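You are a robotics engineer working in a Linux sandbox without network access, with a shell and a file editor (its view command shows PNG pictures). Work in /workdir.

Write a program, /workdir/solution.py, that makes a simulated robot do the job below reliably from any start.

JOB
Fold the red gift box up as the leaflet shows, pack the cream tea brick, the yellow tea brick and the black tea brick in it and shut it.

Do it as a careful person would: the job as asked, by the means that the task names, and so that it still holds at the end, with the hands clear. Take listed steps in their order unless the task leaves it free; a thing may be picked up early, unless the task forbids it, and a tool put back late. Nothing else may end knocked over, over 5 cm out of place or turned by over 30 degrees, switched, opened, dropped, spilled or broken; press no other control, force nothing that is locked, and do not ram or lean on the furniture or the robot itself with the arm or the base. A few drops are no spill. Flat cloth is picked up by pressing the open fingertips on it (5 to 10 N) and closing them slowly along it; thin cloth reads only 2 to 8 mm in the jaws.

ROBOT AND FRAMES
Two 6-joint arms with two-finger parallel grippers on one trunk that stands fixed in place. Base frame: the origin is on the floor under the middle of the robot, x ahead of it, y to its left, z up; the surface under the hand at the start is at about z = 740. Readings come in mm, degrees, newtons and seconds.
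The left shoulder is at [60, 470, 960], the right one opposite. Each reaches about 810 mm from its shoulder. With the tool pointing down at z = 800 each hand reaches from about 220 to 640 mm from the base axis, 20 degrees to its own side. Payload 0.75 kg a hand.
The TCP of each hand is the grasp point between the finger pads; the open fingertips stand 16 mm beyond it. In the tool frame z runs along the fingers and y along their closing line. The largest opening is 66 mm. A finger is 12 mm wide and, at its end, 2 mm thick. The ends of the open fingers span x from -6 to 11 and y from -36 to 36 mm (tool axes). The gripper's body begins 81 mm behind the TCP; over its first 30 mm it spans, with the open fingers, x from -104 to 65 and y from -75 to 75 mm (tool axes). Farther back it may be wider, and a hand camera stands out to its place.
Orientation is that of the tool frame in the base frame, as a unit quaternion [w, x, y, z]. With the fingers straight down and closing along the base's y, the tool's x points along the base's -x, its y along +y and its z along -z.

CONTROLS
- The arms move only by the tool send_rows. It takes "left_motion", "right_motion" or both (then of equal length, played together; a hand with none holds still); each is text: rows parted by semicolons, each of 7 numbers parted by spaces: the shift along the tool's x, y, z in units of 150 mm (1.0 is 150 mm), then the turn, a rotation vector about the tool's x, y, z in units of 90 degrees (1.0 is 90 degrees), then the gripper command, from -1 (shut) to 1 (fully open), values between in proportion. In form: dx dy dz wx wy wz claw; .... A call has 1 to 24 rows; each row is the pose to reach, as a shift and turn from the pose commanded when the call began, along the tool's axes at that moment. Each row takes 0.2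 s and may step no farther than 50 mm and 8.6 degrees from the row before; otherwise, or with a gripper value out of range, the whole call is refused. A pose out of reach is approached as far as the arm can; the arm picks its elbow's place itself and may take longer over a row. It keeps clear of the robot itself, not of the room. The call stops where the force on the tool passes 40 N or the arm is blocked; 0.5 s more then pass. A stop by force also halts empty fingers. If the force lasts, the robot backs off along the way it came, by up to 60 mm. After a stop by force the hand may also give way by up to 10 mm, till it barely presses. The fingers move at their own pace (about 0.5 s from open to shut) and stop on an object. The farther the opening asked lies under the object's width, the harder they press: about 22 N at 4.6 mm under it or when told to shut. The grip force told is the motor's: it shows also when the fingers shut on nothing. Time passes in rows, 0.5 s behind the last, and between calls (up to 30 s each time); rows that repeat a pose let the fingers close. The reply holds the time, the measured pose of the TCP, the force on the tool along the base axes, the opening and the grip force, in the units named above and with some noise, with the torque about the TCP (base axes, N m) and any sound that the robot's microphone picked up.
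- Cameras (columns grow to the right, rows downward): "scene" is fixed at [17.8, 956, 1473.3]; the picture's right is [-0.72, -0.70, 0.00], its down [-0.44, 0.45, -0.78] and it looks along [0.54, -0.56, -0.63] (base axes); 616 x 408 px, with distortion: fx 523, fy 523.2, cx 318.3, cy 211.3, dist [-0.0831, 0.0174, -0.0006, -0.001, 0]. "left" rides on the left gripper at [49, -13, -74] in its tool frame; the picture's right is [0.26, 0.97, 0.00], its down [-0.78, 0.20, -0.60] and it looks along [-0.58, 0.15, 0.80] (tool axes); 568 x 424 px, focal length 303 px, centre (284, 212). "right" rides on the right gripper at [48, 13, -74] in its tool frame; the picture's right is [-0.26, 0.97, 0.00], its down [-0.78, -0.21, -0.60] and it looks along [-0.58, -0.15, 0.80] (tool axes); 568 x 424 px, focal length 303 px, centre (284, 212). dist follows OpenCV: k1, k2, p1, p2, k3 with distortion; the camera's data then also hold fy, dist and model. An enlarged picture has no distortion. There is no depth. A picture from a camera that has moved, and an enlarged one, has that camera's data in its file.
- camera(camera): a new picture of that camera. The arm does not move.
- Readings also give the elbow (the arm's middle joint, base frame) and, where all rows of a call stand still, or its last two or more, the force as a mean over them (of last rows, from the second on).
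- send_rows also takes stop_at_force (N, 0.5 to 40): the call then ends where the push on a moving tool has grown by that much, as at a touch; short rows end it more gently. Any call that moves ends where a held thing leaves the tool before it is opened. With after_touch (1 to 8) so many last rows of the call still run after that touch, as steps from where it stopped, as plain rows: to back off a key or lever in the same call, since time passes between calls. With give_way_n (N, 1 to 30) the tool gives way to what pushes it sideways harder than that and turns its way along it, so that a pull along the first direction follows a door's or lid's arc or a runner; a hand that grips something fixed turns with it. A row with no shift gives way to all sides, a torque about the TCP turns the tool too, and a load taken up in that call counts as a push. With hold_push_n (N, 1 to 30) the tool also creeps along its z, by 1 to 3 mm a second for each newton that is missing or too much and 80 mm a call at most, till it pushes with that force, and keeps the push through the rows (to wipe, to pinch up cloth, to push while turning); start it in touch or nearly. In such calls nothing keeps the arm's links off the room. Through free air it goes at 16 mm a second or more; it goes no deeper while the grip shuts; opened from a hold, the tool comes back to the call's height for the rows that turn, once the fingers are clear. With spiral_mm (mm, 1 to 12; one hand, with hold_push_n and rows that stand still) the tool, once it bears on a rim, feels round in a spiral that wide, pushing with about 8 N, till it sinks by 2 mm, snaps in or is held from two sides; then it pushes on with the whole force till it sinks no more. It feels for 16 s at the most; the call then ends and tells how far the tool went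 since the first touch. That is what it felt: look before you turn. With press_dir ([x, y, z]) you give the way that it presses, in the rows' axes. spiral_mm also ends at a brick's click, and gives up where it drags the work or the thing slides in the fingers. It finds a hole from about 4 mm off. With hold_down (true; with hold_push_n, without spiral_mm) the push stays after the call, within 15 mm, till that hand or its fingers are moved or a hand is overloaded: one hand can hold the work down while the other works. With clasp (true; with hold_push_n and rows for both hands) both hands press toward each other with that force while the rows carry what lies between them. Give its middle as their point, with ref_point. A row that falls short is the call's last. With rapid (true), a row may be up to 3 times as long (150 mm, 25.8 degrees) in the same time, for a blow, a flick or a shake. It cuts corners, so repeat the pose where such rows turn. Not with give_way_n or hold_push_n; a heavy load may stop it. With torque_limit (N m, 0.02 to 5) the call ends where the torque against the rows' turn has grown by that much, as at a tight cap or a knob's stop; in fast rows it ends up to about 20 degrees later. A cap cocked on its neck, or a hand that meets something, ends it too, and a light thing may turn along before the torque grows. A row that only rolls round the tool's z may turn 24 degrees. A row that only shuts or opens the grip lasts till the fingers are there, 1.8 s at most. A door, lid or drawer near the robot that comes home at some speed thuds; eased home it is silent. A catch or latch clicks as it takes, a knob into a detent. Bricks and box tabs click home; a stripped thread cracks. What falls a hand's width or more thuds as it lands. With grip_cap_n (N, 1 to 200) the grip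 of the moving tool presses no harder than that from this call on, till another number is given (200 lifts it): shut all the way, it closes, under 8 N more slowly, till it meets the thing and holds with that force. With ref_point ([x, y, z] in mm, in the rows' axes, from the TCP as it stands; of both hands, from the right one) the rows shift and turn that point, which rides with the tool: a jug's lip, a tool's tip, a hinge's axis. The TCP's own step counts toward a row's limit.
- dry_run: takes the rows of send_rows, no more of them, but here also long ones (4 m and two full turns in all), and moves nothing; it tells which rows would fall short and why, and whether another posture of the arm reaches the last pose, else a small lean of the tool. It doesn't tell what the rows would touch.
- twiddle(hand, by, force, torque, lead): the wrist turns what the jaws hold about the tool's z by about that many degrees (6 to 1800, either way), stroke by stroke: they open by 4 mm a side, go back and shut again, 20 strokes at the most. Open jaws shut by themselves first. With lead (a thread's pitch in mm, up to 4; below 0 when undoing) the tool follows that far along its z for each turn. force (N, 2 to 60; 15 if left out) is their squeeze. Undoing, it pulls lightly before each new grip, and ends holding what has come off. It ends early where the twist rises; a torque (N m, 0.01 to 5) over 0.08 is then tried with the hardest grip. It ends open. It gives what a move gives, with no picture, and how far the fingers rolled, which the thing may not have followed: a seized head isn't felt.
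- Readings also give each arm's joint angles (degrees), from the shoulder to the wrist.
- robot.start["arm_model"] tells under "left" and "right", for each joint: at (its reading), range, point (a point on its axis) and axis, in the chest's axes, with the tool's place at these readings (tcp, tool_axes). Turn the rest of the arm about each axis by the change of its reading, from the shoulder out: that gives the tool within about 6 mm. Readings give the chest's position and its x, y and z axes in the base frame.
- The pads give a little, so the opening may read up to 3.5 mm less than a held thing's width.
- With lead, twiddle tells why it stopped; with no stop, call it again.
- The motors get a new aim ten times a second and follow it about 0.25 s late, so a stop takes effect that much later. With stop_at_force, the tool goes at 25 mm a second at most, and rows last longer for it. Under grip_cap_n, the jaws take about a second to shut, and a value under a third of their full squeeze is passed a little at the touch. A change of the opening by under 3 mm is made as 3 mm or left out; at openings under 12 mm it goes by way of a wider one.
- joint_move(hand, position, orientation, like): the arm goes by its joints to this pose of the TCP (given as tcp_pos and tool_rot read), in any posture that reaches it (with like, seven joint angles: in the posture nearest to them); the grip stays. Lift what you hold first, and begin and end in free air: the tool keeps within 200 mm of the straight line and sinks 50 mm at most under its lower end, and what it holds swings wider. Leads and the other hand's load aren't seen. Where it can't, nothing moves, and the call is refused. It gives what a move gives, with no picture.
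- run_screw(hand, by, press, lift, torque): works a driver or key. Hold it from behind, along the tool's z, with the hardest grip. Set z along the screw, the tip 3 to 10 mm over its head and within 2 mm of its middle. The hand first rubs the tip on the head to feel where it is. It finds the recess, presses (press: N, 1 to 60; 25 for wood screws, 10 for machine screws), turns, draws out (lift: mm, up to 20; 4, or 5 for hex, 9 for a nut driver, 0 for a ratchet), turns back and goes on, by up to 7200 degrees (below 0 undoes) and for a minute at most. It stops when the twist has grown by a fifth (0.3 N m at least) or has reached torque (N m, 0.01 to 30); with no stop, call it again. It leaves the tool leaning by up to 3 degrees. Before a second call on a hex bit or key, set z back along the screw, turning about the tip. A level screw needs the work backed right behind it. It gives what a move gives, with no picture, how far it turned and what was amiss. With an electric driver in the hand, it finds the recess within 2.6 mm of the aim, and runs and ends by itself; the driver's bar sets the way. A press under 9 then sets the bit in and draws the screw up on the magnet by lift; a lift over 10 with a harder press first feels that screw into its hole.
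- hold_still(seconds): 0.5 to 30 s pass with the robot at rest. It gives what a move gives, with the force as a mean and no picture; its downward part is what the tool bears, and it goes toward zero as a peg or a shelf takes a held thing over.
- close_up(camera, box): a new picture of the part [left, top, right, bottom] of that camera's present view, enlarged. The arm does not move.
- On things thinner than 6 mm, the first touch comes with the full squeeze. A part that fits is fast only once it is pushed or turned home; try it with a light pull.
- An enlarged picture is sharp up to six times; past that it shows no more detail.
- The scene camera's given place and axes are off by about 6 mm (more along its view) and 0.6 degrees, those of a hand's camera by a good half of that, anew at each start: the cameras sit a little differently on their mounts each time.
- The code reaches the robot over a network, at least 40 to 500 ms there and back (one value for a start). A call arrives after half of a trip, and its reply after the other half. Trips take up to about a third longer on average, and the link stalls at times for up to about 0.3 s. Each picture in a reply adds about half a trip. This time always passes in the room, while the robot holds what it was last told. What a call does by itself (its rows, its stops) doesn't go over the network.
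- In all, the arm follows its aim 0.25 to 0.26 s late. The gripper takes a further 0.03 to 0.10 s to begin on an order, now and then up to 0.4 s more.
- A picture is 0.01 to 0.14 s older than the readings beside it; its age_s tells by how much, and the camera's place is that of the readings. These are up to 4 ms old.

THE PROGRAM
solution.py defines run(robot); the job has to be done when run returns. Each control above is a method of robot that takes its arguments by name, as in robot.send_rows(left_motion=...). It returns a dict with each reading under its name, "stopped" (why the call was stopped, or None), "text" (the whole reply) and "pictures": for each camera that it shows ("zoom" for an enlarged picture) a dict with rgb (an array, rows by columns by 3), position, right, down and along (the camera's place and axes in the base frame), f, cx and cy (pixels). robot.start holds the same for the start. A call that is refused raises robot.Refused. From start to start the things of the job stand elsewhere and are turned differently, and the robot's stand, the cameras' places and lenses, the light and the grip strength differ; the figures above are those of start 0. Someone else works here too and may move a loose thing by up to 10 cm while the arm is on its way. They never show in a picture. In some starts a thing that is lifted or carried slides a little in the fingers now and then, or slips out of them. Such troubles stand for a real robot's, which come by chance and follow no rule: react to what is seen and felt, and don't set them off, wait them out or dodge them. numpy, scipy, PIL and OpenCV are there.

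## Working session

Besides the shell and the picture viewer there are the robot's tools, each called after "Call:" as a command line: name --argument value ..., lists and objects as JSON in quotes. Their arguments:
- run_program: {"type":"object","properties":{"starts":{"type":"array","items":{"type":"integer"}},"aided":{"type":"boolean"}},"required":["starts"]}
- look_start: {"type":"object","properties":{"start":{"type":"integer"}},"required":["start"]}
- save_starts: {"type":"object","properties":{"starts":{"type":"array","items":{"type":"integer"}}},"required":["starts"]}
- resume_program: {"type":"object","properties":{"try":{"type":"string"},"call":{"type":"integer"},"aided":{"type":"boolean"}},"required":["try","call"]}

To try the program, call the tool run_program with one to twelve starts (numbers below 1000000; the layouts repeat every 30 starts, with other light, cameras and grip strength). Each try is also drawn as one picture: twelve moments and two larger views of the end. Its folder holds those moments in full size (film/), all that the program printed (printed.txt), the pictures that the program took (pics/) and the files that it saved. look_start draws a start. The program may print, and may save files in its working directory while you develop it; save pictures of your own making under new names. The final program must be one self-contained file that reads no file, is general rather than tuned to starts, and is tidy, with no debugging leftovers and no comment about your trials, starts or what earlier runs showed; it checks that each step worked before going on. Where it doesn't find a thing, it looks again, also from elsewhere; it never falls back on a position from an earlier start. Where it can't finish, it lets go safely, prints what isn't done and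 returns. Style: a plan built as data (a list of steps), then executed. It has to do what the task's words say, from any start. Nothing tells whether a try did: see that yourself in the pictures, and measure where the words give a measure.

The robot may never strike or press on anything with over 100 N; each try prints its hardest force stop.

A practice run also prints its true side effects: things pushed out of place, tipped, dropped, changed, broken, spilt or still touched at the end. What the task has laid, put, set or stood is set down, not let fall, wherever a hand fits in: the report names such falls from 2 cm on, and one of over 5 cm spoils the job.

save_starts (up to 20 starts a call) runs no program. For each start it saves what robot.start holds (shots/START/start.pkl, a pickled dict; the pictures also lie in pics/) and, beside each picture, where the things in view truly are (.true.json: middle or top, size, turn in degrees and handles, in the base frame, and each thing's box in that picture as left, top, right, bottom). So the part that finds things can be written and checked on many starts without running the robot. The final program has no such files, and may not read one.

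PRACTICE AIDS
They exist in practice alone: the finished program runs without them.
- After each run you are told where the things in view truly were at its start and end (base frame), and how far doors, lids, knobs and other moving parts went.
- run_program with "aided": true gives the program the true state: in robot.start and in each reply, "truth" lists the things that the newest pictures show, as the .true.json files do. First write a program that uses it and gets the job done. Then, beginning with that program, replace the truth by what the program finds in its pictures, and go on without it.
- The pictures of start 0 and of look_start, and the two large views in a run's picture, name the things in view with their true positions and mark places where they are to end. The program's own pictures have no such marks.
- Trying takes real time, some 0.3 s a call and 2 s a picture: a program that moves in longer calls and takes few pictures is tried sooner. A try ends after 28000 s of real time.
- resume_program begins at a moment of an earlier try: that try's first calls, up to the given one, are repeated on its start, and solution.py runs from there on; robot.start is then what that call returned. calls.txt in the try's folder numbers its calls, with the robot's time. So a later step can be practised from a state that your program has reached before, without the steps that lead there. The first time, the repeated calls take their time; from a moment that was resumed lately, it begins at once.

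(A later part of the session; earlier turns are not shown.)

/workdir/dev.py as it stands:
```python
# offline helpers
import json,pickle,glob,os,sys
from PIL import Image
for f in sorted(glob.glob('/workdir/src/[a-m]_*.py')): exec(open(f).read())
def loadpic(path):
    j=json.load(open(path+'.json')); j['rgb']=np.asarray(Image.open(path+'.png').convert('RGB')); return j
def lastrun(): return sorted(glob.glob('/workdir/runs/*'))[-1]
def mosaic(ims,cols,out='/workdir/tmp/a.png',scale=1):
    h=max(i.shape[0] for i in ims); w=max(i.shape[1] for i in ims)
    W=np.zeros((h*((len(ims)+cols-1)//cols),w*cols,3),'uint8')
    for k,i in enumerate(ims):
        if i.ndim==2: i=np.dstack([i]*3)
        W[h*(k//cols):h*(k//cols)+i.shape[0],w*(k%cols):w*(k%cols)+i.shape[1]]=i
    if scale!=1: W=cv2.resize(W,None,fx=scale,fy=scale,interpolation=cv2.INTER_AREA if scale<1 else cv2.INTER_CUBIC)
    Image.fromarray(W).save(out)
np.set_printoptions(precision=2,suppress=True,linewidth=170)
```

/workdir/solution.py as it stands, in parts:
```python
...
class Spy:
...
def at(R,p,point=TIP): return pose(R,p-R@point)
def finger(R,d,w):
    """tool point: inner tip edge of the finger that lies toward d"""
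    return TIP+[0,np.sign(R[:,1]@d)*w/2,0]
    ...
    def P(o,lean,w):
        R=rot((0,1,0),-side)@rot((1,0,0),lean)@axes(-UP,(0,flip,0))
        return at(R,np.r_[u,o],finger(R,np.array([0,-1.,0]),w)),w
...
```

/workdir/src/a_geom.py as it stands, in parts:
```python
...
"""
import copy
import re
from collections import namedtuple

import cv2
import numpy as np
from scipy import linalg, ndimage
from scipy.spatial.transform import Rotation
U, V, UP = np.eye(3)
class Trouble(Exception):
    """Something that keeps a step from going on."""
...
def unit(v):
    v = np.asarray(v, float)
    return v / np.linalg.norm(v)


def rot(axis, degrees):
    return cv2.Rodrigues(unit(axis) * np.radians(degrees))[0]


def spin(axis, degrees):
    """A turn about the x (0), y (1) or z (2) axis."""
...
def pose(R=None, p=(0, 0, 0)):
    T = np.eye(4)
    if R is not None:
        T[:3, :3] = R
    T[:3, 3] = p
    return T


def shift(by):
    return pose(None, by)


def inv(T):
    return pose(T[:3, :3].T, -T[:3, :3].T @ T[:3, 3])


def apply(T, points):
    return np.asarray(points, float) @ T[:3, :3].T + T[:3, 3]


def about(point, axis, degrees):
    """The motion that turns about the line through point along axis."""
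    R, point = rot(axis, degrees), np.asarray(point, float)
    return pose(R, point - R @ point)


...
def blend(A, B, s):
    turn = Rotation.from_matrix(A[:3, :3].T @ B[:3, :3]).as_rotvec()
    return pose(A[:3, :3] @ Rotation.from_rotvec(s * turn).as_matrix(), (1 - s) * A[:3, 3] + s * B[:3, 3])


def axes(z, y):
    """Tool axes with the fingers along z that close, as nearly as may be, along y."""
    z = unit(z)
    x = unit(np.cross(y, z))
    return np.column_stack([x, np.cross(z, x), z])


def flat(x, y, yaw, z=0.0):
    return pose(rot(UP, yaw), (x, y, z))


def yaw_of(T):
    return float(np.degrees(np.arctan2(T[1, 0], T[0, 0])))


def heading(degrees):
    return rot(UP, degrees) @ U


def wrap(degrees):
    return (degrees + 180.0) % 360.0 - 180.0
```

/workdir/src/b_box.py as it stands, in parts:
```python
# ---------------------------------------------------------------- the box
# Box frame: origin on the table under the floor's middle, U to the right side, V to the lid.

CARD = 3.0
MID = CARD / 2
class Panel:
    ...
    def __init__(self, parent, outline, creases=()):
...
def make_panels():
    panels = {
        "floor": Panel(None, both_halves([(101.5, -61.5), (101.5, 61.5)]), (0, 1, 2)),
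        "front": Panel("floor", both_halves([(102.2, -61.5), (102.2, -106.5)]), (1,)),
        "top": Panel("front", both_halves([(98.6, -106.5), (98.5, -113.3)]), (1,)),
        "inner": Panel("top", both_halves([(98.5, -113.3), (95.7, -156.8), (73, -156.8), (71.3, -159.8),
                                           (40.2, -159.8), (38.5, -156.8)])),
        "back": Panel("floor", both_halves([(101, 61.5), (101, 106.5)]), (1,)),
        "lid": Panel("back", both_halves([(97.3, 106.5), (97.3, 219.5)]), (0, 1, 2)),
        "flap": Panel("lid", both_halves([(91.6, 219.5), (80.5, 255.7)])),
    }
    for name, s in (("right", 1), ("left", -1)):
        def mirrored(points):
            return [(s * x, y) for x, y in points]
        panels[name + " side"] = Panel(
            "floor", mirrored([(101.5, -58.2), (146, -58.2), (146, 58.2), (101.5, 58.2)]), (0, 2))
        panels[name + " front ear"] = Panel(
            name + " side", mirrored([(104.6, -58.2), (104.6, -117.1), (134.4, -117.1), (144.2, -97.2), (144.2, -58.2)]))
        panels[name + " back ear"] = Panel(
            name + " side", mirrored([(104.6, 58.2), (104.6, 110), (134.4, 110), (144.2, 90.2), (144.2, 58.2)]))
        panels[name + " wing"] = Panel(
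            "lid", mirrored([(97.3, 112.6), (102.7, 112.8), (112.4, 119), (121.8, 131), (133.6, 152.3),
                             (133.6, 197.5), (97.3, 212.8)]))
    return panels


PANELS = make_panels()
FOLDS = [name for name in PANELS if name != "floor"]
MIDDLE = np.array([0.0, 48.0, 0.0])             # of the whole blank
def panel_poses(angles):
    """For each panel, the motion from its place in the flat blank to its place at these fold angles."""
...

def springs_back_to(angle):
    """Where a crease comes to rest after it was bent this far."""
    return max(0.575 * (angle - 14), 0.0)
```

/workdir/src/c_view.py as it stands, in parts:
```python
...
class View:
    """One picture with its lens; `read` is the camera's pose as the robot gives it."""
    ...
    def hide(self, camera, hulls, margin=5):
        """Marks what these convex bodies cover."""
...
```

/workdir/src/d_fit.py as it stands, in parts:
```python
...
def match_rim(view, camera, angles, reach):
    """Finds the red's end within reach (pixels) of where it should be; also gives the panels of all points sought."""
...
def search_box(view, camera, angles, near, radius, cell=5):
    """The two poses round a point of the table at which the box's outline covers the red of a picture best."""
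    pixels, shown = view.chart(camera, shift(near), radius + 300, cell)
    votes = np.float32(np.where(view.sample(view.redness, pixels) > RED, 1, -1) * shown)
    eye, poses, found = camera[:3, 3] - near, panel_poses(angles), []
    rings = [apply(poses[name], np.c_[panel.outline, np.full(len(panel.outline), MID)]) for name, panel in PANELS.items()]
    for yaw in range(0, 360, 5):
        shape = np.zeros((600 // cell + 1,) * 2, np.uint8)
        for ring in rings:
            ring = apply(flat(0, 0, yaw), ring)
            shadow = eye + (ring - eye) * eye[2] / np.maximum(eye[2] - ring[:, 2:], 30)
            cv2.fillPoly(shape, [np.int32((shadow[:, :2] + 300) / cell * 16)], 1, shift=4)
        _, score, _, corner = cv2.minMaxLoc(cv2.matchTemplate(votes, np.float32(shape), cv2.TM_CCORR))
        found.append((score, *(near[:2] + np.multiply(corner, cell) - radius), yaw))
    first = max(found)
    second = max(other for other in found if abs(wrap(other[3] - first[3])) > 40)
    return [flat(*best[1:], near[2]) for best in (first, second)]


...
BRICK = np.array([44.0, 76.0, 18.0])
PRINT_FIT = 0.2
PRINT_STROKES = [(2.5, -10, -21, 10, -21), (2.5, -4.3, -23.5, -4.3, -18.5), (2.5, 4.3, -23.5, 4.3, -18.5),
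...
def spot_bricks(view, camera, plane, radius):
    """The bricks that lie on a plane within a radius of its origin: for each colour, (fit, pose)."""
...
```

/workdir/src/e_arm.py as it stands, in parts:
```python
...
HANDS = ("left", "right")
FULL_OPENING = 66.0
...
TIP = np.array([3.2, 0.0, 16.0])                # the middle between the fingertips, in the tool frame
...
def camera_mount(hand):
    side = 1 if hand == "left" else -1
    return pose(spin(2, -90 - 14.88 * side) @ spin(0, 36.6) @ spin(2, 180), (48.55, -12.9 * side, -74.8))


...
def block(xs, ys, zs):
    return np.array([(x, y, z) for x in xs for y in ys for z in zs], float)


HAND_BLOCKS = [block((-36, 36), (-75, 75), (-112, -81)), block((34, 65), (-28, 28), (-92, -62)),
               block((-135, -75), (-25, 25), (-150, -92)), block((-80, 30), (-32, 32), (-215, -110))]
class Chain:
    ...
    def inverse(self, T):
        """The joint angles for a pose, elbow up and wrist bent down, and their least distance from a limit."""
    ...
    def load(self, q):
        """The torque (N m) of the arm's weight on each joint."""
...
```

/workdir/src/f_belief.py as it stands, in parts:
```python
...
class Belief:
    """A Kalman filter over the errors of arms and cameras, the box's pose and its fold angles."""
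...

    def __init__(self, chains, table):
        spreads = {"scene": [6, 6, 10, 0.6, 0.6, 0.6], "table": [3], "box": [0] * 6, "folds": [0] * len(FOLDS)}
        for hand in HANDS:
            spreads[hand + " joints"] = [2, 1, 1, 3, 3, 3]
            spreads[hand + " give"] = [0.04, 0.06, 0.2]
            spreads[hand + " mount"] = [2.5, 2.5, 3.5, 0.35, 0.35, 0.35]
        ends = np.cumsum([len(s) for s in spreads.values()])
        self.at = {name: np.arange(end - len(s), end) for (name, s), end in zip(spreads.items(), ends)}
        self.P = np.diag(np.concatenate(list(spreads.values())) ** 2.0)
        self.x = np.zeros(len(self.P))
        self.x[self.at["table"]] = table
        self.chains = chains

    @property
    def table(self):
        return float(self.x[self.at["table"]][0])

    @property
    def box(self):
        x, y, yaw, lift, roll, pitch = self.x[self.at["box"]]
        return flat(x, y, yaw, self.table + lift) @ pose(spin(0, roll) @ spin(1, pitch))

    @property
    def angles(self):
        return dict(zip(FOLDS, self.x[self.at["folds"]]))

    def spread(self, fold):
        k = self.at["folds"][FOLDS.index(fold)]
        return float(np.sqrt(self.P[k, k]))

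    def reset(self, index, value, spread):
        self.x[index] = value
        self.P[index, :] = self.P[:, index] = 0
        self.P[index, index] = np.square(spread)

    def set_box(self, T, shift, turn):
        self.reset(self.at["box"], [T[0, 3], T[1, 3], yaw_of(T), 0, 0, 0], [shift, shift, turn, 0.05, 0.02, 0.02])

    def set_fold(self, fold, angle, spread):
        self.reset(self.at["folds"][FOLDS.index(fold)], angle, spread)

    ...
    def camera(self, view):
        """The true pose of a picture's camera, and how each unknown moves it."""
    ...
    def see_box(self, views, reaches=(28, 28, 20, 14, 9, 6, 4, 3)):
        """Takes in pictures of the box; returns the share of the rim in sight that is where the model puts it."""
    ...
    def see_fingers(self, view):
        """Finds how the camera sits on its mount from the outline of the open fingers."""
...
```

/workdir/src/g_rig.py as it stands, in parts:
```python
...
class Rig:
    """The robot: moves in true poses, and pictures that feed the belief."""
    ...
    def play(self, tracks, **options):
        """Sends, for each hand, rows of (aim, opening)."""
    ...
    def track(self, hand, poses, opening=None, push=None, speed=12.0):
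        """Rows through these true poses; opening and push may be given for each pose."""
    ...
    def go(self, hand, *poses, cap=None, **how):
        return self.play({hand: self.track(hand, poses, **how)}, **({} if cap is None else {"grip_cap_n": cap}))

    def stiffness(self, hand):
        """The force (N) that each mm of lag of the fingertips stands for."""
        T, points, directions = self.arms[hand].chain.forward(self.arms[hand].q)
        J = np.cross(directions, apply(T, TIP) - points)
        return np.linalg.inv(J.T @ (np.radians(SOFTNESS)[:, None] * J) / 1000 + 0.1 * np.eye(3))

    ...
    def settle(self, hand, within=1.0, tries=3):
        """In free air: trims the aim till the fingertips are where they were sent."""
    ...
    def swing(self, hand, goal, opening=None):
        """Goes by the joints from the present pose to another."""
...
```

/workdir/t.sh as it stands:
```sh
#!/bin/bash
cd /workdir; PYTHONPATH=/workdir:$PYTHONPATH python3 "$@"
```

```bash
cd /workdir; for n in 020 021 022 023; do echo "-- $n"; cut -c1-170 runs/${n}_start12/printed.txt | head -24; done
```

```text
-- 020
[38 55s] pre box [406, 112, 741] 31 tilt 0 
    left tips [21.6 40.5  1.5] [21.6 40.5  1.5] w 0.0 F [  7.7 -11.2   3.7] grip 25.7 | t0 
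(0, 0) 14 hand [-0.5 45.8 -0.2] got [-1. 40.] 1.0
[44 64s] pre box [405, 154, 742] 32 tilt 0 
    left tips [-15.6 -35.8   1.7] [-15.6 -35.8   1.7] w 0.0 F [-8.5 17.4 24.6] grip 25.5 | t0 
(0, 0) 22 hand [  7.3 -39.7   0. ] got [  9. -39.] -1.0
[50 70s] pre box [412, 112, 742] 31 tilt 0 
   slot left tips [57.1 18.6  6.5] [ 57.  -45.9   0.7] w 64.8 F [ 0.8 -0.5 12.3] grip 0.0 | t0 
   [414.0, 110.0, 741.0] left tips [57.6 16.5  7.1] [ 57.4 -48.3   1. ] w 65.1 F [-13.4  11.1   8.6] grip 0.0 | t0 
   [415.0, 108.0, 741.0] left tips [57.8 13.3  7.1] [ 57.8 -51.5   1.1] w 65.1 F [-12.6  12.4   9.6] grip 0.1 | t0 
   [417.0, 106.0, 741.0] left tips [57.8 10.1  7.1] [ 57.8 -54.7   1. ] w 65.1 F [-12.7  12.5   8.8] grip 0.0 | t0 
   [419.0, 104.0, 741.0] left tips [58.1  7.5  7.1] [ 58.1 -57.4   1. ] w 65.1 F [-13.1  12.4  10. ] grip 0.1 | t0 
[59 80s] pre box [418, 104, 742] 31 tilt 0 
   ear left tips [150.4  80.3   0.7] [96.7 80.7  0.7] w 53.7 F [-0.5  0.9 11.6] grip 0.8 | t0 
   closed left tips [138.4  79.3   0.4] [103.   79.5   0.6] w 35.4 F [-1.4 -0.9 11.8] grip 2.0 | t0 
[64 87s] closed box [423, 105, 741] 31 tilt 0 
   down left tips [132.8  78.8   0.5] [108.5  79.    0.7] w 24.3 F [-4.2 -0.2 11.5] grip 1.1 | t0 
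    left tips [123.2  80.    0.8] [123.2  80.    0.8] w 0.0 F [11.5 -5.4 -6.1] grip 7.3 | t0 
[67 91s] turned box [427, 108, 742] 31 tilt 0 
[69 94s] back box [427, 108, 742] 31 tilt 0 
   10 left tips [123.9  80.7   0.8] [123.9  80.7   0.8] w 0.0 F [11.3 -5.6 -5. ] grip 7.1 | t0 
   20 left tips [121.3  82.    2.3] [121.3  82.    2.3] w 0.0 F [ 9.9 -7.3 -6.2] grip 7.5 | t0 
   30 left tips [120.   82.1   6.2] [120.   82.1   6.2] w 0.0 F [ 1.3 -1.   2.3] grip 7.2 | t0 
   40 left tips [118.   82.1   8.9] [118.   82.1   8.9] w 0.0 F [ 1.5 -0.5  3.1] grip 7.0 | t0 
-- 021
[38 55s] pre box [406, 112, 741] 31 tilt 0 
   ear left tips [148.1  78.3  -1.6] [96.3 78.2  0.7] w 51.9 F [-1.8  1.6 10.4] grip 0.3 | t0 
   closed left tips [145.9  77.9  -1.2] [103.6  77.9   0.7] w 42.3 F [-1.7  1.7 11.3] grip 10.3 | t0 rs=0.5
[43 67s] closed box [406, 112, 742] 30 tilt 0 
   down left tips [143.1  76.1  -0. ] [104.1  76.4  -0.2] w 39.0 F [ 8.8 -3.3  0.3] grip 8.9 | t0 rs=1.1 rbe=1.3
    left tips [139.9  66.2   0.3] [106.2  85.8   0.1] w 39.0 F [ 9.5 -4.5 -3.9] grip 9.0 | t0 rs=1.0 rbe=1.4
[46 71s] turned box [344, 158, 742] 1 tilt 0 rs=1 rbe=1
[48 74s] back box [403, 110, 741] 30 tilt 0 rs=0 rbe=0
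   10 left tips [142.5  76.5   5.8] [104.4  76.6  -0.8] w 38.7 F [ 9.4 -4.6 -2.4] grip 19.0 | t0 rs=10.1 rbe=-0.7
   20 left tips [140.8  76.5  11.9] [104.4  76.5  -1.1] w 38.7 F [10.2 -6.4 -3.8] grip 18.7 | t0 rs=18.6 rbe=-1.4
   30 left tips [136.8  76.7  18.8] [103.5  76.6  -0.3] w 38.4 F [1.6 0.1 6.8] grip 18.6 | t0 rs=28.3 rbe=-1.9
   40 left tips [133.2  76.4  25.2] [103.7  76.3   0.6] w 38.4 F [ 0.7 -0.8  8.2] grip 18.7 | t0 back=-0.2 rs=38.1 rbe=-2.4
   50 left tips [128.4  76.1  30.8] [103.6  76.    1.5] w 38.4 F [-0.8  2.1  8.9] grip 18.6 | t0 back=-0.3 lid=0.2 rs=48.0 rbe=-2.6
[54 81s] rocked box [405, 108, 742] 31 tilt 0 rs=48 rbe=-2
-- 022
[38 55s] pre box [406, 112, 741] 31 tilt 0 
   pinched left tips [-99.   76.8   2.8] [-144.3   77.1    2.5] w 45.3 F [-0.9  1.6 23.3] grip 9.4 | t0 ls=2.4
[48 81s] L1 box [382, 1, 742] -87 tilt 0 
Traceback (most recent call last):
  File "solution.py", line 886, in run
    rock_side(rig,h,-1,T2); park(rig,h); snap(rig,'rocked',(0,0,0),200); sync(rig)
    ~~~~~~~~~^^^^^^^^^^^^^
  File "solution.py", line 863, in rock_side
    rig.go(h,*[about(piv,ax,-b)@T for b in np.arange(5,a+1,5)],push=-4*UP,cap=18,speed=10); st(rig,h,'rocked')
    ~~~~~~^^^^^^^^^^^^^^^^^^^^^^^^^^^^^^^^^^^^^^^^^^^^^^^^^^^^^^^^^^^^^^^^^^^^^^^^^^^^^^^^
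  File "solution.py", line 699, in go
    return self.play({hand: self.track(hand, poses, **how)}, **({} if cap is None else {"grip_cap_n": cap}))
                            ~~~~~~~~~~^^^^^^^^^^^^^^^^^^^^
  File "solution.py", line 692, in track
    readings += [arm.reading_for(T) for T in part]
                 ~~~~~~~~~~~~~~~^^^
  File "solution.py", line 612, in reading_for
    raise Trouble(f"the {self.hand} hand does not reach {np.round(T[:3, 3])}")
<run_path>.Trouble: the left hand does not reach [453. 113. 762.]
-- 023
[38 55s] pre box [406, 112, 741] 31 tilt 0 
   pinched left tips [-97.9  76.9   2.7] [-144.4   76.9    2.5] w 46.5 F [-1.8  3.2 24. ] grip 8.6 | t0 lid=0.2 ls=2.9 lbe=0.3
[53 93s] L1 box [404, -8, 742] -88 tilt 0 
checkpoint L1 call 53
[59 100s] hold box [404, -8, 741] -88 tilt 0 
   down 1.9 right tips [83.4 -2.7  9.8] [148.9  -2.1   1.9] w 66.0 F [ 2.8  2.8 20.7] grip 0.1 | t0 
   closed right tips [91.5 -5.1  9.1] [138.   -4.5   3.4] w 46.8 F [ 0.3 -0.8 -1.3] grip 0.1 | t0 
   lifted right tips [99.2 -1.4 20.8] [118.8  -1.2  18.2] w 19.8 F [-0.4 -1.1 -5.8] grip 0.0 | t0 
   lifted right tips [107.   -0.9  26.3] [107.   -0.9  26.3] w 0.0 F [-3.1 -2.7 -6.8] grip 8.7 | t0 
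   lifted right tips [104.2  -0.6  34.1] [104.2  -0.6  34.1] w 0.0 F [-2.2 -2.1 -6.1] grip 8.5 | t0 
   lifted right tips [99.6 -0.9 39.7] [99.6 -0.9 39.7] w 0.0 F [-2.5 -1.8 -7.3] grip 8.3 | t0 
   released right tips [84.4 -0.4 48.8] [149.9  -0.3  40.7] w 66.0 F [ 9.4 10.1 -5.2] grip 0.0 | t0 
[69 115s] started box [405, -9, 741] -88 tilt 0 
[78 127s] hold box [404, -6, 741] -88 tilt 0 
   down -1.1 left tips [-151.2   -2.8   -1.1] [-85.7  -3.4   6.8] w 66.0 F [-2.1  2.4 14.7] grip 0.3 | t0 
   closed left tips [-147.9   -2.6   -1.3] [-94.9  -2.2   4.8] w 53.4 F [-6.3 12.5 14.4] grip 4.0 | t0 
   lifted left tips [-140.    -1.8    5.3] [-101.    -2.     9.8] w 39.3 F [-4.1 11.1 -8.3] grip 5.4 | t0 ls=8.6
   lifted left tips [-113.1    0.1   28. ] [-94.1   0.   31. ] w 19.2 F [ 2.6 -1.2 -6.4] grip 0.0 | t0 ls=5.1
   lifted left tips [-102.     0.6   34.2] [-102.     0.6   34.2] w 0.0 F [-0.4  0.4 -6.5] grip 16.9 | t0 ls=5.1
   lifted left tips [-97.4  -1.3  40.5] [-97.4  -1.3  40.5] w 0.0 F [ 0.4  0.4 -6.3] grip 16.0 | t0 ls=5.1
   released left tips [-151.2   -0.3   36.2] [-85.7  -0.3  44.4] w 66.0 F [ 8.2 -8.9 -5.2] grip 0.1 | t0 ls=5.1
[88 142s] started box [407, -8, 741] -89 tilt 0 ls=5
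   top [-9.3  4.9 16.8] left tips [-79.1  -1.1  24.9] [-54.5  -1.2  42. ] w 30.0 F [ 1.2  1.6 -5.6] grip 0.9 | t0 ls=127.3
   rest left tips [-141.     0.4   81. ] [-116.5    0.4   98.3] w 30.0 F [ 8.5 -6.  -5. ] grip 0.1 | t0 ls=70.8
```

```bash
cd /workdir; grep -h -o '{"name": "\(sampl\|leafl\)[^}]*}' shots/*/pics/*.true.json | sort -u | head; python3 - <<'E'
import json,glob
for f in glob.glob('/workdir/shots/*/pics/*.true.json'):
    j=json.load(open(f)); j=j['things'] if isinstance(j,dict) and 'things' in j else j
    for t in j:
        if t['name'][:5] in('sampl','leafl'): print(f[9:],t)
E
cat > tmp/q.py <<'E'
from dev import *
ims=[np.uint8(255*np.clip(loadpic(f'shots/{n}/pics/000_{c}')['rgb']/200,0,1)**.7) for n in (6,10,9) for c in ('scene','right')]
mosaic(ims,2,scale=.8)
E
./t.sh tmp/q.py
```

```text
{"name": "leaflet", "centre": [727.0, 520.0, 873.0], "size": [420.0, 193.0, 265.0], "yaw": -83.0, "tilt": 0, "foot_top_z": [740.0, 1005.0], "box": [189, 212, 568, 424]}
{"name": "leaflet", "centre": [727.0, 520.0, 873.0], "size": [420.0, 193.0, 265.0], "yaw": -83.0, "tilt": 0, "foot_top_z": [740.0, 1005.0], "box": [556, 239, 568, 251]}
{"name": "leaflet", "centre": [727.0, 520.0, 873.0], "size": [420.0, 193.0, 265.0], "yaw": -83.0, "tilt": 0, "foot_top_z": [740.0, 1005.0], "box": [77, 120, 256, 295]}
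{"name": "samples carton", "centre": [755.0, -310.0, 815.0], "size": [250.0, 160.0, 150.0], "yaw": -87.0, "tilt": 0, "foot_top_z": [740.0, 890.0], "box": [149, 264, 350, 424]}
{"name": "samples carton", "centre": [755.0, -310.0, 815.0], "size": [250.0, 160.0, 150.0], "yaw": -87.0, "tilt": 0, "foot_top_z": [740.0, 890.0], "box": [254, 24, 331, 115]}
{"name": "samples carton", "centre": [755.0, -310.0, 815.0], "size": [250.0, 160.0, 150.0], "yaw": -87.0, "tilt": 0, "foot_top_z": [740.0, 890.0]}
shots/8/pics/000_scene.true.json {'name': 'leaflet', 'centre': [727.0, 520.0, 873.0], 'size': [420.0, 193.0, 265.0], 'yaw': -83.0, 'tilt': 0, 'foot_top_z': [740.0, 1005.0], 'box': [77, 120, 256, 295]}
shots/8/pics/000_right.true.json {'name': 'leaflet', 'centre': [727.0, 520.0, 873.0], 'size': [420.0, 193.0, 265.0], 'yaw': -83.0, 'tilt': 0, 'foot_top_z': [740.0, 1005.0], 'box': [556, 239, 568, 251]}
shots/8/pics/000_left.true.json {'name': 'leaflet', 'centre': [727.0, 520.0, 873.0], 'size': [420.0, 193.0, 265.0], 'yaw': -83.0, 'tilt': 0, 'foot_top_z': [740.0, 1005.0], 'box': [189, 212, 568, 424]}
shots/9/pics/000_scene.true.json {'name': 'samples carton', 'centre': [755.0, -310.0, 815.0], 'size': [250.0, 160.0, 150.0], 'yaw': -87.0, 'tilt': 0, 'foot_top_z': [740.0, 890.0], 'box': [254, 24, 331, 115]}
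shots/9/pics/000_right.true.json {'name': 'samples carton', 'centre': [755.0, -310.0, 815.0], 'size': [250.0, 160.0, 150.0], 'yaw': -87.0, 'tilt': 0, 'foot_top_z': [740.0, 890.0], 'box': [149, 264, 350, 424]}
shots/9/pics/000_left.true.json {'name': 'samples carton', 'centre': [755.0, -310.0, 815.0], 'size': [250.0, 160.0, 150.0], 'yaw': -87.0, 'tilt': 0, 'foot_top_z': [740.0, 890.0]}
```

View /workdir/tmp/a.png

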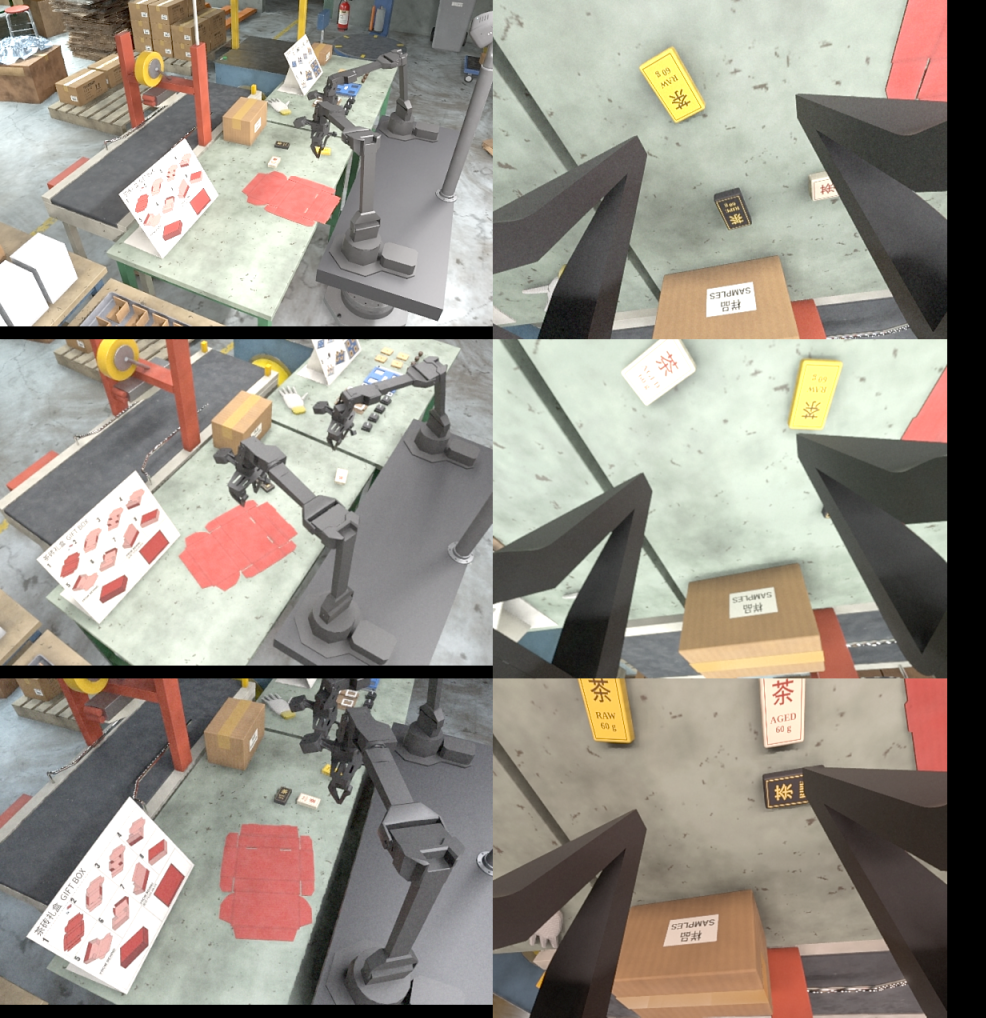

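```bash
cd /workdir; python3 - <<'E'
p='/workdir/src/f_belief.py'; s=open(p).read()
s=s.replace('''    @property
    def table(self):''','''    @property
    def state(self):
        return self.x.copy(), self.P.copy()

    @state.setter
    def state(self, state):
        self.x, self.P = (part.copy() for part in state)

    @property
    def table(self):''',1)
s=s.replace('''    def spread(self, fold):
        k = self.at["folds"][FOLDS.index(fold)]
        return float(np.sqrt(self.P[k, k]))

''','''    def loosen(self, part, spread):
        self.P[self.at[part], self.at[part]] += np.square(spread)

''',1)
s=s.replace('''    def set_box(self, T, shift, turn):
        self.reset(self.at["box"], [T[0, 3], T[1, 3], yaw_of(T), 0, 0, 0], [shift, shift, turn, 0.05, 0.02, 0.02])''','''    def set_box(self, T, mm, degrees):
        self.reset(self.at["box"], [T[0, 3], T[1, 3], yaw_of(T), 0, 0, 0], [mm, mm, degrees, 0.05, 0.02, 0.02])''',1)
open(p,'w').write(s)
p='/workdir/src/a_geom.py'; s=open(p).read()
s=s.replace("import copy\nimport re\nfrom collections import namedtuple\n","import re\nfrom collections import namedtuple\nfrom functools import partial\n")
s=s.replace("from scipy import linalg, ndimage","from scipy import linalg")
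s=s.replace('''def wrap(degrees):''','''def bearing(v):
    return float(np.degrees(np.arctan2(v[1], v[0])))


def wrap(degrees):''')
s=s.replace('''def yaw_of(T):
    return float(np.degrees(np.arctan2(T[1, 0], T[0, 0])))


''','')
s=s.replace('''def wrap(degrees):''','''def yaw_of(T):
    return bearing(T[:3, 0])


def wrap(degrees):''')
open(p,'w').write(s)
p='/workdir/src/d_fit.py'; s=open(p).read()
s=s.replace("PRINT_FIT = 0.2","PRINT_FIT = 0.42")
open(p,'w').write(s)
p='/workdir/src/b_box.py'; s=open(p).read()
s=s.replace('''def springs_back_to(angle):''','''def outlines(angles):
    """The corners of each panel at these fold angles."""
    poses = panel_poses(angles)
    return [apply(poses[name], np.c_[panel.outline, np.full(len(panel.outline), MID)]) for name, panel in PANELS.items()]


def springs_back_to(angle):''')
open(p,'w').write(s)
p='/workdir/src/d_fit.py'; s=open(p).read()
s=s.replace('''    eye, poses, found = camera[:3, 3] - near, panel_poses(angles), []
    rings = [apply(poses[name], np.c_[panel.outline, np.full(len(panel.outline), MID)]) for name, panel in PANELS.items()]
''','''    eye, rings, found = camera[:3, 3] - near, outlines(angles), []
''')
open(p,'w').write(s)
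E
cat > src/h_look.py <<'E'


# ---------------------------------------------------------------- looking

STAND = block((-100, 180), (-600, 600), (800, 840))         # the plate that the arms stand on
WIDE, USUAL, CLOSE = (60, 45, 30, 20, 14, 9, 6, 4, 3), (28, 20, 14, 9, 6, 4, 3), (6, 4, 3)
GOOD_SHARE = 0.55
SEARCH_SPOTS = [(400, -110), (520, -60), (400, -250), (330, 20), (560, -200), (480, 100), (260, -160)]
CALIBRATION = [(340, 25, 0, 0), (280, 25, 0, 70), (260, 45, 40, 0), (280, 25, 0, -70), (260, 45, -40, 0)]


def viewpoint(arm, target, far, tilt, veer=0.0, roll=0.0):
    """A pose from which the hand's camera sees a target from afar, looking outward from its shoulder."""
    out = bearing(target - arm.chain.shoulder)
    for more in range(12):
        way = out + veer * (1 - more / 11)
        R = rot(heading(way + 90), -min(tilt + 4 * more, 60)) @ axes(-UP, heading(way + 90))
        eye = target - (far + 12 * more) * R[:, 2]
        R = R @ spin(2, roll) @ spin(1, 18)
        T = pose(R, eye - R @ camera_mount(arm.hand)[:3, 3])
        if arm.room(T) > 5:
            return T
    raise Trouble(f"the {arm.hand} hand cannot look at {np.round(target)}")


def stow(rig, hand):
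    """Takes a hand out of the other's way."""
    rig.swing(hand, pose(axes(-UP, V), (340, -SIGN[hand] * 420, TABLE + 270)), FULL_OPENING)


def take(rig, name):
    """A picture in which the arms, their stand and the bricks are marked as hiding what is behind them."""
    view = View(name, rig.robot.camera(camera=name)["pictures"][name])
    hulls = [part for hand, arm in rig.arms.items() for part in arm.hulls()[:2 if hand == name else None]]
    view.hide(rig.belief.camera(view)[0], hulls + [STAND])
    return view


def take_of_box(rig, name):
    view = take(rig, name)
    view.hide(rig.belief.camera(view)[0], [apply(T, block((-23, 23), (-39, 39), (0, 19))) for T in rig.bricks.values()], 2)
    return view


def fit_box(belief, views, reaches):
    """Takes in pictures of the box if they agree with the model; returns how many rim points did."""
    before = belief.state
    met, tried = belief.see_box(views, reaches)
    if met.sum() < max(GOOD_SHARE * tried.sum(), 25):
        belief.state = before
        return 0
    return met.sum()


def seek_box(belief, views, near, radius):
    """Looks for the box anywhere round a point of the table."""
    before, fits = belief.state, []
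    guesses = [T for view in views for T in search_box(view, belief.camera(view)[0], belief.angles, near, radius)]
    for guess in guesses:
        belief.set_box(guess, 12, 5)
        fits.append((fit_box(belief, views, USUAL), belief.state))
        belief.state = before
    met, state = max(fits, key=lambda fit: fit[0])
    if met > 80:
        belief.state = state
    return met > 80


def find_box(rig):
    """Looks with the fixed camera, then with the arms out of its way, then with the hands' cameras."""
    belief, middle = rig.belief, np.array([420, 150, rig.belief.table])
    if seek_box(belief, [take_of_box(rig, "scene")], middle, 300):
        return
    for hand in HANDS:
        stow(rig, hand)
    if seek_box(belief, [take_of_box(rig, "scene")], middle, 300):
        return
    for hand, y in (("left", 220), ("left", 60), ("right", 0), ("left", 350)):
        spot = np.array([430, y, belief.table])
        rig.swing(hand, viewpoint(rig.arms[hand], spot, 380, 25))
        found = seek_box(belief, [take_of_box(rig, hand)], spot, 200)
        stow(rig, hand)
        if found:
            return
    raise Trouble("the red box is nowhere in sight")


def calibrate(rig, reaches=USUAL):
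    """Each hand in turn looks at the blank in several postures, which shows the errors of its joints."""
    belief = rig.belief
    for hand in HANDS:
        stow(rig, hand)
    for hand in HANDS:
        good = 0
        for view in CALIBRATION:
            rig.swing(hand, viewpoint(rig.arms[hand], apply(belief.box, MIDDLE), *view))
            good += fit_box(belief, [take_of_box(rig, hand)], reaches) > 0
        stow(rig, hand)
        if good < len(CALIBRATION) - 1:
            raise Trouble(f"the pictures of the {hand} hand do not agree")


def get_bearings(rig):
    """From no knowledge: finds how the cameras sit, where the blank lies and how the arms err."""
    rig.belief.forget()
    for hand in HANDS:
        rig.belief.see_fingers(View(hand, rig.robot.start["pictures"][hand]))
    find_box(rig)
    calibrate(rig, WIDE)


def look(rig, hand):
    """A last look from close by, which takes out what is left of the arm's error there."""
    rig.belief.loosen(hand + " joints", 0.1)
    rig.belief.loosen("box", [1, 1, 0.4, 0, 0, 0])
    if not fit_box(rig.belief, [take_of_box(rig, hand)], USUAL[1:]):
        raise Trouble("the box is not as it was last seen")


def agreement(belief, views, angles):
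    """How well the box with these fold angles explains the pictures."""
    score = 0.0
    for view in views:
        (index, _, _), sought = match_rim(view, inv(belief.box) @ belief.camera(view)[0], angles, 2.5)
        score += 1.5 * len(index) - 0.5 * len(sought)
    return score


def survey(rig, folds=()):
    """Both hands step back and look at the box; these folds are sought over their whole range."""
    belief = rig.belief
    for attempt in range(2):
        for hand in HANDS:
            rig.swing(hand, viewpoint(rig.arms[hand], apply(belief.box, MIDDLE + 20 * UP), 400, 42), FULL_OPENING)
            belief.loosen(hand + " joints", 0.05)
        views = [take_of_box(rig, hand) for hand in HANDS]
        belief.loosen("box", [6, 6, 2, 0, 0, 0])
        belief.loosen("folds", [0.05 if abs(angle) < 2 else 1.5 for angle in belief.angles.values()])
        before = belief.state
        if fit_box(belief, views, USUAL) or seek_box(belief, views, belief.box[:3, 3], 160):
            break
        if attempt:
            raise Trouble("the box does not look as it should")
        find_box(rig)
    angles, box = belief.angles, belief.box
    for fold in folds:
        angles[fold] = max([angles[fold], *range(0, 125, 4)], key=lambda angle: agreement(belief, views, {**angles, fold: angle}))
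    if any(abs(angles[fold] - belief.angles[fold]) > 6 for fold in folds):
        belief.state = before
        belief.set_box(box, 2, 1)
        for fold in folds:
            belief.set_fold(fold, angles[fold], 3)
        belief.see_box(views, CLOSE)


def spot(rig, plane, radius):
    """The bricks that the right hand's camera sees on a plane."""
    view = take(rig, "right")
    found = spot_bricks(view, rig.belief.camera(view)[0], plane, radius)
    return {colour: T for colour, (_, T) in found.items()}


def find_brick(rig, colour):
    """Where a brick lies; if that is not known, the right hand looks over the table from place to place."""
    for x, y in SEARCH_SPOTS:
        if colour in rig.bricks:
            break
        middle = np.array([x, y, rig.belief.table])
        stow(rig, "left")
        rig.swing("right", viewpoint(rig.arms["right"], middle, 320, 18), FULL_OPENING)
        rig.bricks = {**spot(rig, shift(middle), 230), **rig.bricks}
    if colour not in rig.bricks:
        raise Trouble(f"the {colour} brick is nowhere in sight")
    return rig.bricks[colour]
E
python3 - <<'E'
p='/workdir/src/f_belief.py'; s=open(p).read()
s=s.replace('''        self.P = np.diag(np.concatenate(list(spreads.values())) ** 2.0)
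        self.x = np.zeros(len(self.P))
        self.x[self.at["table"]] = table
        self.chains = chains
''','''        self.prior = np.concatenate(list(spreads.values()))
        self.chains = chains
        self.forget()

    def forget(self):
        self.x, self.P = np.zeros(len(self.prior)), np.diag(self.prior ** 2.0)
        self.x[self.at["table"]] = TABLE
''').replace("def __init__(self, chains, table):","def __init__(self, chains):")
open(p,'w').write(s)
p='/workdir/src/g_rig.py'; s=open(p).read()
s=s.replace("Belief(chains, TABLE)","Belief(chains)")
open(p,'w').write(s)
E
cat > src/i_moves.py <<'E'


# ---------------------------------------------------------------- handling the box

HALF_TURN = about(TIP, UP, 180)
HAND_CORNERS = np.vstack(HAND_BLOCKS)
HUB = np.array([423.0, 30.0, 0.0])              # the blank's middle goes here to be turned

# Where closed fingertips press the box down; the hand leans toward a heading and is rolled about its axis.
Hold = namedtuple("Hold", "spot toward lean roll force")


def leaning(toward, lean, roll=0.0):
    """Axes of a hand that leans toward a heading; with no roll its fingers close along that heading."""
    return rot(heading(toward + 90), lean) @ axes(-UP, heading(toward + roll))


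def tip_at(R, point, opening=0.0):
    """The pose with the fingertip on the tool's +y side at a point."""
    return pose(R, point - R @ (TIP + opening / 2 * V))


def straddle(toward, lean, point, opening, push=NO_PUSH):
    """A leaning hand with its lower fingertip at a point."""
    return Way(tip_at(leaning(toward, lean), point, opening), opening, np.array(push, float))


def on_panel(name, angles, point):
    """Where a point of the flat blank comes to lie, kept off the table, and the way that its panel folds there."""
    T = panel_poses(angles)[name]
    return np.maximum(apply(T, point), [-np.inf, -np.inf, 1.5]), T[:3, 2]


def moved(way, by):
    return way._replace(pose=shift(by) @ way.pose)


def backed(way, by):
    return Way(way.pose @ shift(-by * UP), way.opening)


def handy(rig, hand, ways):
    """These ways of the box frame or the same with the tool half turned, whichever suits the joints."""
    arm = rig.arms[hand]

    def ease(option):
        poses = [rig.belief.box @ way.pose for way in option]
        return min(20, *map(arm.room, poses)) - max(abs(arm.chain.inverse(T)[0][5]) for T in poses) / 20

    return max((ways, [way._replace(pose=way.pose @ HALF_TURN) for way in ways]), key=ease)


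def raised(rig, hand, T):
    """A pose lifted clear of the box, leaning toward the shoulder where the arm needs that."""
    arm = rig.arms[hand]
    level = rig.belief.table + max(np.vstack(outlines(rig.belief.angles))[:, 2].max() + 55, 100)
    T = shift(max(level - apply(T, TIP)[2], 0) * UP) @ T
    for _ in range(10):
        if arm.room(T) > 3:
            break
        T = about(apply(T, TIP), np.cross(UP, arm.chain.shoulder - T[:3, 3]), 2) @ T
    return T


def rise(rig, hand):
    arm = rig.arms[hand]
    T = raised(rig, hand, arm.goal)
    if T[2, 3] > arm.goal[2, 3] + 2:
        rig.go(hand, [Way(T)], speed=25)


def travel(rig, hand, way):
    """Up, over the box and down to a way of the base frame."""
    rise(rig, hand)
    rig.swing(hand, raised(rig, hand, way.pose), way.opening)
    rig.go(hand, [Way(way.pose)], speed=18)


def approach(rig, hand, way):
    """Goes to a way of the box frame that is just short of the work, and looks."""
    travel(rig, hand, placed(rig.belief.box, [way])[0])
    look(rig, hand)


def withdraw(rig, hand, by=40):
    """Backs off along the fingers."""
    rig.arms[hand].pressing = 0.0
    rig.go(hand, [backed(Way(rig.arms[hand].goal), by)], speed=16)


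def hold(rig, hand, how):
    """Presses the box to the table."""
    way = Way(tip_at(leaning(how.toward, how.lean, how.roll), how.spot), 0)
    approach(rig, hand, moved(way, 14 * UP))
    rig.work(hand, [way._replace(push=-share * how.force * UP) for share in (0.5, 1)])
    rig.arms[hand].pressing = how.force


def pinch(rig, hand, way, widths, cap=NO_CAP):
    """Shuts the fingers at a way of the box frame and checks what they hold."""
    rig.work(hand, [way._replace(opening=0)] * 2, cap=cap)
    check_grip(rig, hand, widths)


def check_grip(rig, hand, widths):
    if not widths[0] < rig.arms[hand].width < widths[1]:
        raise Trouble(f"the {hand} hand does not hold what it should (opening {rig.arms[hand].width:.0f} mm)")


def release(rig, hand, opening):
    rig.go(hand, [Way(rig.arms[hand].goal, opening)] * 2, cap=NO_CAP)
    withdraw(rig, hand)


def follow(rig, hand, ways, chunk=3, within=3.0, tries=2, extra=NO_PUSH):
    """Follows ways of the box frame against a load: what the fingertips lag behind is added to the push."""
    arm, ways = rig.arms[hand], placed(rig.belief.box, ways)
    for first in range(0, len(ways), chunk):
        part = ways[first:first + chunk]
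        for _ in range(tries):
            pushed = [way._replace(push=limited(way.push + extra, 22)) for way in part]
            rig.go(hand, pushed)
            lag = apply(part[-1].pose, TIP) - arm.tip
            extra = pushed[-1].push - part[-1].push + 0.7 * arm.stiffness() @ lag
            if np.linalg.norm(lag) < within:
                break
            part = part[-1:]
    return extra


WALL_WIDTHS, EAR_WIDTHS = (0.6, 9), (35, 42.5)


def edge_grip(angles, name, v):
    """Fingers over the top edge of a raised side or ear."""
    s = np.sign(PANELS[name].pivot[0])
    return panel_poses(angles)[name] @ tip_at(axes(-s * U, UP), np.array([s * 127.2, v, MID]))


def pinch_edge(rig, hand, grip):
    approach(rig, hand, Way(shift(34 * UP) @ grip, 26))
    rig.work(hand, [Way(grip)])
    pinch(rig, hand, Way(grip), WALL_WIDTHS)


def ear_grip(side, lean):
    """Fingertips on the table at both edges of a flat back ear."""
    return tip_at(leaning(90, lean, 90), np.array([SIGN[side] * 124, 78, 5 * abs(np.sin(np.radians(lean)))]))


def pinch_ear(rig, hand, grip):
    """The inner fingertip slides over the back wall till it drops into the slit beside the ear."""
    tip = apply(grip, TIP)
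    tilted = Way(shift(2.3 * UP) @ about(tip, np.sign(tip[0]) * V, 1.7) @ grip, 53, -5 * UP)
    approach(rig, hand, Way(shift(22 * UP) @ grip, 53))
    rig.work(hand, [Way(shift(6 * UP) @ tilted.pose)])
    rig.settle(hand)
    rig.work(hand, [tilted] * 2 + [tilted._replace(opening=39.5)] * 4 + [Way(grip, 39.5, -5 * UP)] * 2, cap=18)
    pinch(rig, hand, Way(grip, 0, -4 * UP), EAR_WIDTHS, cap=18)


def has_space(T):
    """Whether the hand's body keeps clear of the table and of the robot's stand."""
    corners = apply(T, HAND_CORNERS)
    return corners[:, 2].min() > TABLE + 16 and not np.any((corners[:, 0] < 195) & (corners[:, 2] < TABLE + 105))


def box_path(start, goal):
    """Poses in small steps from start to goal; a large turn is made on the hub."""
    turn, ends = wrap(yaw_of(goal) - yaw_of(start)), [apply(T, MIDDLE) for T in (start, goal)]
    hub = HUB + ends[0][2] * UP
    stations = [(ends[0], 0)] + [(hub, 0), (hub, turn)] * (abs(turn) > 20) + [(ends[1], turn)]
    path = [start]
    for (a, yaw_a), (b, yaw_b) in zip(stations, stations[1:]):
        count = int(max(np.linalg.norm(b - a) / 12, abs(yaw_b - yaw_a) / 4)) + 1
        path += [pose(spin(2, yaw_of(start) + yaw_a + s * (yaw_b - yaw_a)), a + s * (b - a)) @ shift(-MIDDLE)
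                 for s in np.arange(1, count + 1) / count]
    return path


def handles(angles):
    """Grips to move the box by, the upright ones first: a side's wall once it stands, else its flat back ear."""
    for lean in (0, 12, -12, 22, -22) if angles["back"] < 15 else (0, -12, -22):
        for side in HANDS:
            stands = angles[side + " side"] > 60
            wall = edge_grip(angles, side + " side", 0)
            grip = about(apply(wall, TIP), -U, lean) @ wall if stands else ear_grip(side, lean)
            if stands or angles[side + " side"] < 20:
                yield from ((stands, T) for T in (grip, grip @ HALF_TURN))


def range_of(arm, path, grip):
    """Through how many poses of the box's path an arm can keep this grip."""
    roll = None
    for k, box in enumerate(path):
        T = box @ grip
        was, roll = roll, arm.chain.inverse(T)[0][5]
        if arm.room(T) < 4 or T[0, 3] < 280 or not has_space(T) or was is not None and abs(roll - was) > 90:
            return k
    return len(path)


def is_at(box, place, mm=15, degrees=5):
    return np.linalg.norm(apply(box, MIDDLE)[:2] - apply(place, MIDDLE)[:2]) < mm and abs(wrap(yaw_of(box) - yaw_of(place))) < degrees


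def bring(rig, place):
    """Slides and turns the box to a place, in as many pulls as the arms' reach calls for."""
    belief = rig.belief
    for _ in range(8):
        if is_at(belief.box, place):
            return
        goal = shift(belief.table * UP) @ place
        path = box_path(belief.box, goal)
        count, hand, stands, grip = max(((range_of(arm, path, grip), hand, stands, grip) for stands, grip in handles(belief.angles)
                                         for hand, arm in rig.arms.items()), key=lambda option: option[0])
        if count < min(4, len(path)):
            draw_near(rig, belief.box @ shift(MID * UP), HUB)
        else:
            stow(rig, OTHER[hand])
            (pinch_edge if stands else pinch_ear)(rig, hand, grip)
            path = [belief.box] + path[1:count]
            rig.go(hand, [Way(shift(2 * UP) @ box @ grip) for box in path] + [Way(path[-1] @ grip)], speed=16)
            belief.set_box(path[-1], 3, 2)
            release(rig, hand, rig.arms[hand].width + 16)
            rise(rig, hand)
        survey(rig)
    raise Trouble("the box does not come to its place")


def draw_near(rig, top, toward):
    """Drags a thing that no grip reaches toward a point, with the closed fingertips pressed on its top."""
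    point = top[:3, 3]
    hand = min(HANDS, key=lambda name: np.linalg.norm(point - rig.arms[name].chain.shoulder))
    arm, by = rig.arms[hand], limited((toward - point) * [1, 1, 0], 130)
    for lean in (20, 30, 40, 45):
        T = tip_at(leaning(bearing(arm.chain.shoulder - point), lean), point)
        T = min((T, T @ HALF_TURN), key=lambda option: -arm.room(option))
        if min(arm.room(shift(step) @ T) for step in (20 * UP, by)) > 2:
            break
    stow(rig, OTHER[hand])
    travel(rig, hand, Way(shift(12 * UP) @ T, 0))
    rig.go(hand, [Way(T, 0, -8 * UP), Way(T, 0, -15 * UP), Way(shift(by) @ T, 0, -15 * UP + 6 * unit(by))])
    withdraw(rig, hand)
    rise(rig, hand)
E
cat > src/j_folds.py <<'E'


# ---------------------------------------------------------------- folding

def mirrored(how, side):
    """A hold that is given for work on the right side, for work on either."""
    u, v, z = how.spot
    return how if side == "right" else Hold((-u, v, z), 180 - how.toward, how.lean, 180 - how.roll, how.force)


def part(rig, hand):
    """Ends a piece of work: the holding hand lets go and both rise."""
    if rig.arms[OTHER[hand]].pressing:
        withdraw(rig, OTHER[hand], 60)
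    for name in (hand, OTHER[hand]):
        rise(rig, name)


def gape(angles, name, point):
    return on_panel(name, angles, point)[0][2]


def start_side(rig, side):
    """Rocks a side up by its back ear, so that it stays open wide enough for a finger."""
    panel, top = PANELS[side + " side"], 36
    grip = ear_grip(side, -14)
    ways = handy(rig, side, [Way(about(panel.pivot - MID * UP, panel.axis, angle) @ grip, 0, -4 * UP) for angle in range(0, top + 1, 4)])
    pinch_ear(rig, side, ways[0].pose)
    rig.work(side, ways[1:] + ways[-2:2:-2])
    rig.belief.set_fold(side + " side", springs_back_to(top), 4)
    rig.work(side, [Way(shift(3 * UP) @ ways[4].pose, 48)] * 2, cap=NO_CAP)
    withdraw(rig, side)
    part(rig, side)


def sweep(rig, hand, name, top, radius, along, holder):
    """Slides a finger under a panel and sweeps it over to an angle, from which it springs back."""
    panel, angles = PANELS[name], rig.belief.angles
    toward, was, foot = bearing(panel.out), angles[name], panel.pivot + along - MID * UP

    def way(angle):
        point, normal = on_panel(name, {name: angle}, foot + radius * panel.out)
        load = 150 / radius * np.clip((angle - was) / (13 + 0.7 * abs(was)), 0, 1)
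        return straddle(toward, np.interp(angle, [20, 90], [48, 35]), point, np.interp(angle, [20, 90], [60, 24]), load * normal)

    first, rest = max(was - 15, 0), springs_back_to(top)
    ways = handy(rig, hand, [way(angle) for angle in np.linspace(first, top, int((top - first) / 8) + 2)])
    gap = panel.length - radius
    outside = moved(ways[0], (gap + 14) * panel.out)
    approach(rig, hand, moved(outside, 22 * UP))
    touch = max(gap - 0.9 * gape(rig.belief.angles, name, foot + panel.length * panel.out), 0)
    rig.work(hand, [outside])
    rig.work(hand, [moved(ways[0], touch * panel.out)], speed=6)
    hold(rig, OTHER[hand], holder)
    rig.belief.set_fold(name, rest, 6)
    follow(rig, hand, ways, chunk=5, within=2)
    back = [Way(way.pose) for way in ways[:int(len(ways) * (rest - 14 - first) / (top - first)) - 1:-1]]
    rig.work(hand, back + [moved(back[-1], 18 * panel.out + 45 * UP)], speed=14)
    part(rig, hand)


def turn_ear(rig, side, end, holder):
    """Takes an ear of a raised side by its faces and turns it inward with the wrist."""
    name, angles, top = f"{side} {end} ear", rig.belief.angles, 150
    v, was = 85 * PANELS[name].out[1], angles[name]
    ways = handy(rig, side, [Way(edge_grip({**angles, name: angle}, name, v)) for angle in np.linspace(was, top, 22)])
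    hold(rig, OTHER[side], holder)
    pinch_edge(rig, side, ways[0].pose)
    rig.belief.set_fold(name, springs_back_to(top), 6)
    rig.work(side, ways + ways[:int(21 * (90 - was) / (top - was)) - 1:-1], speed=24)
    release(rig, side, 22)
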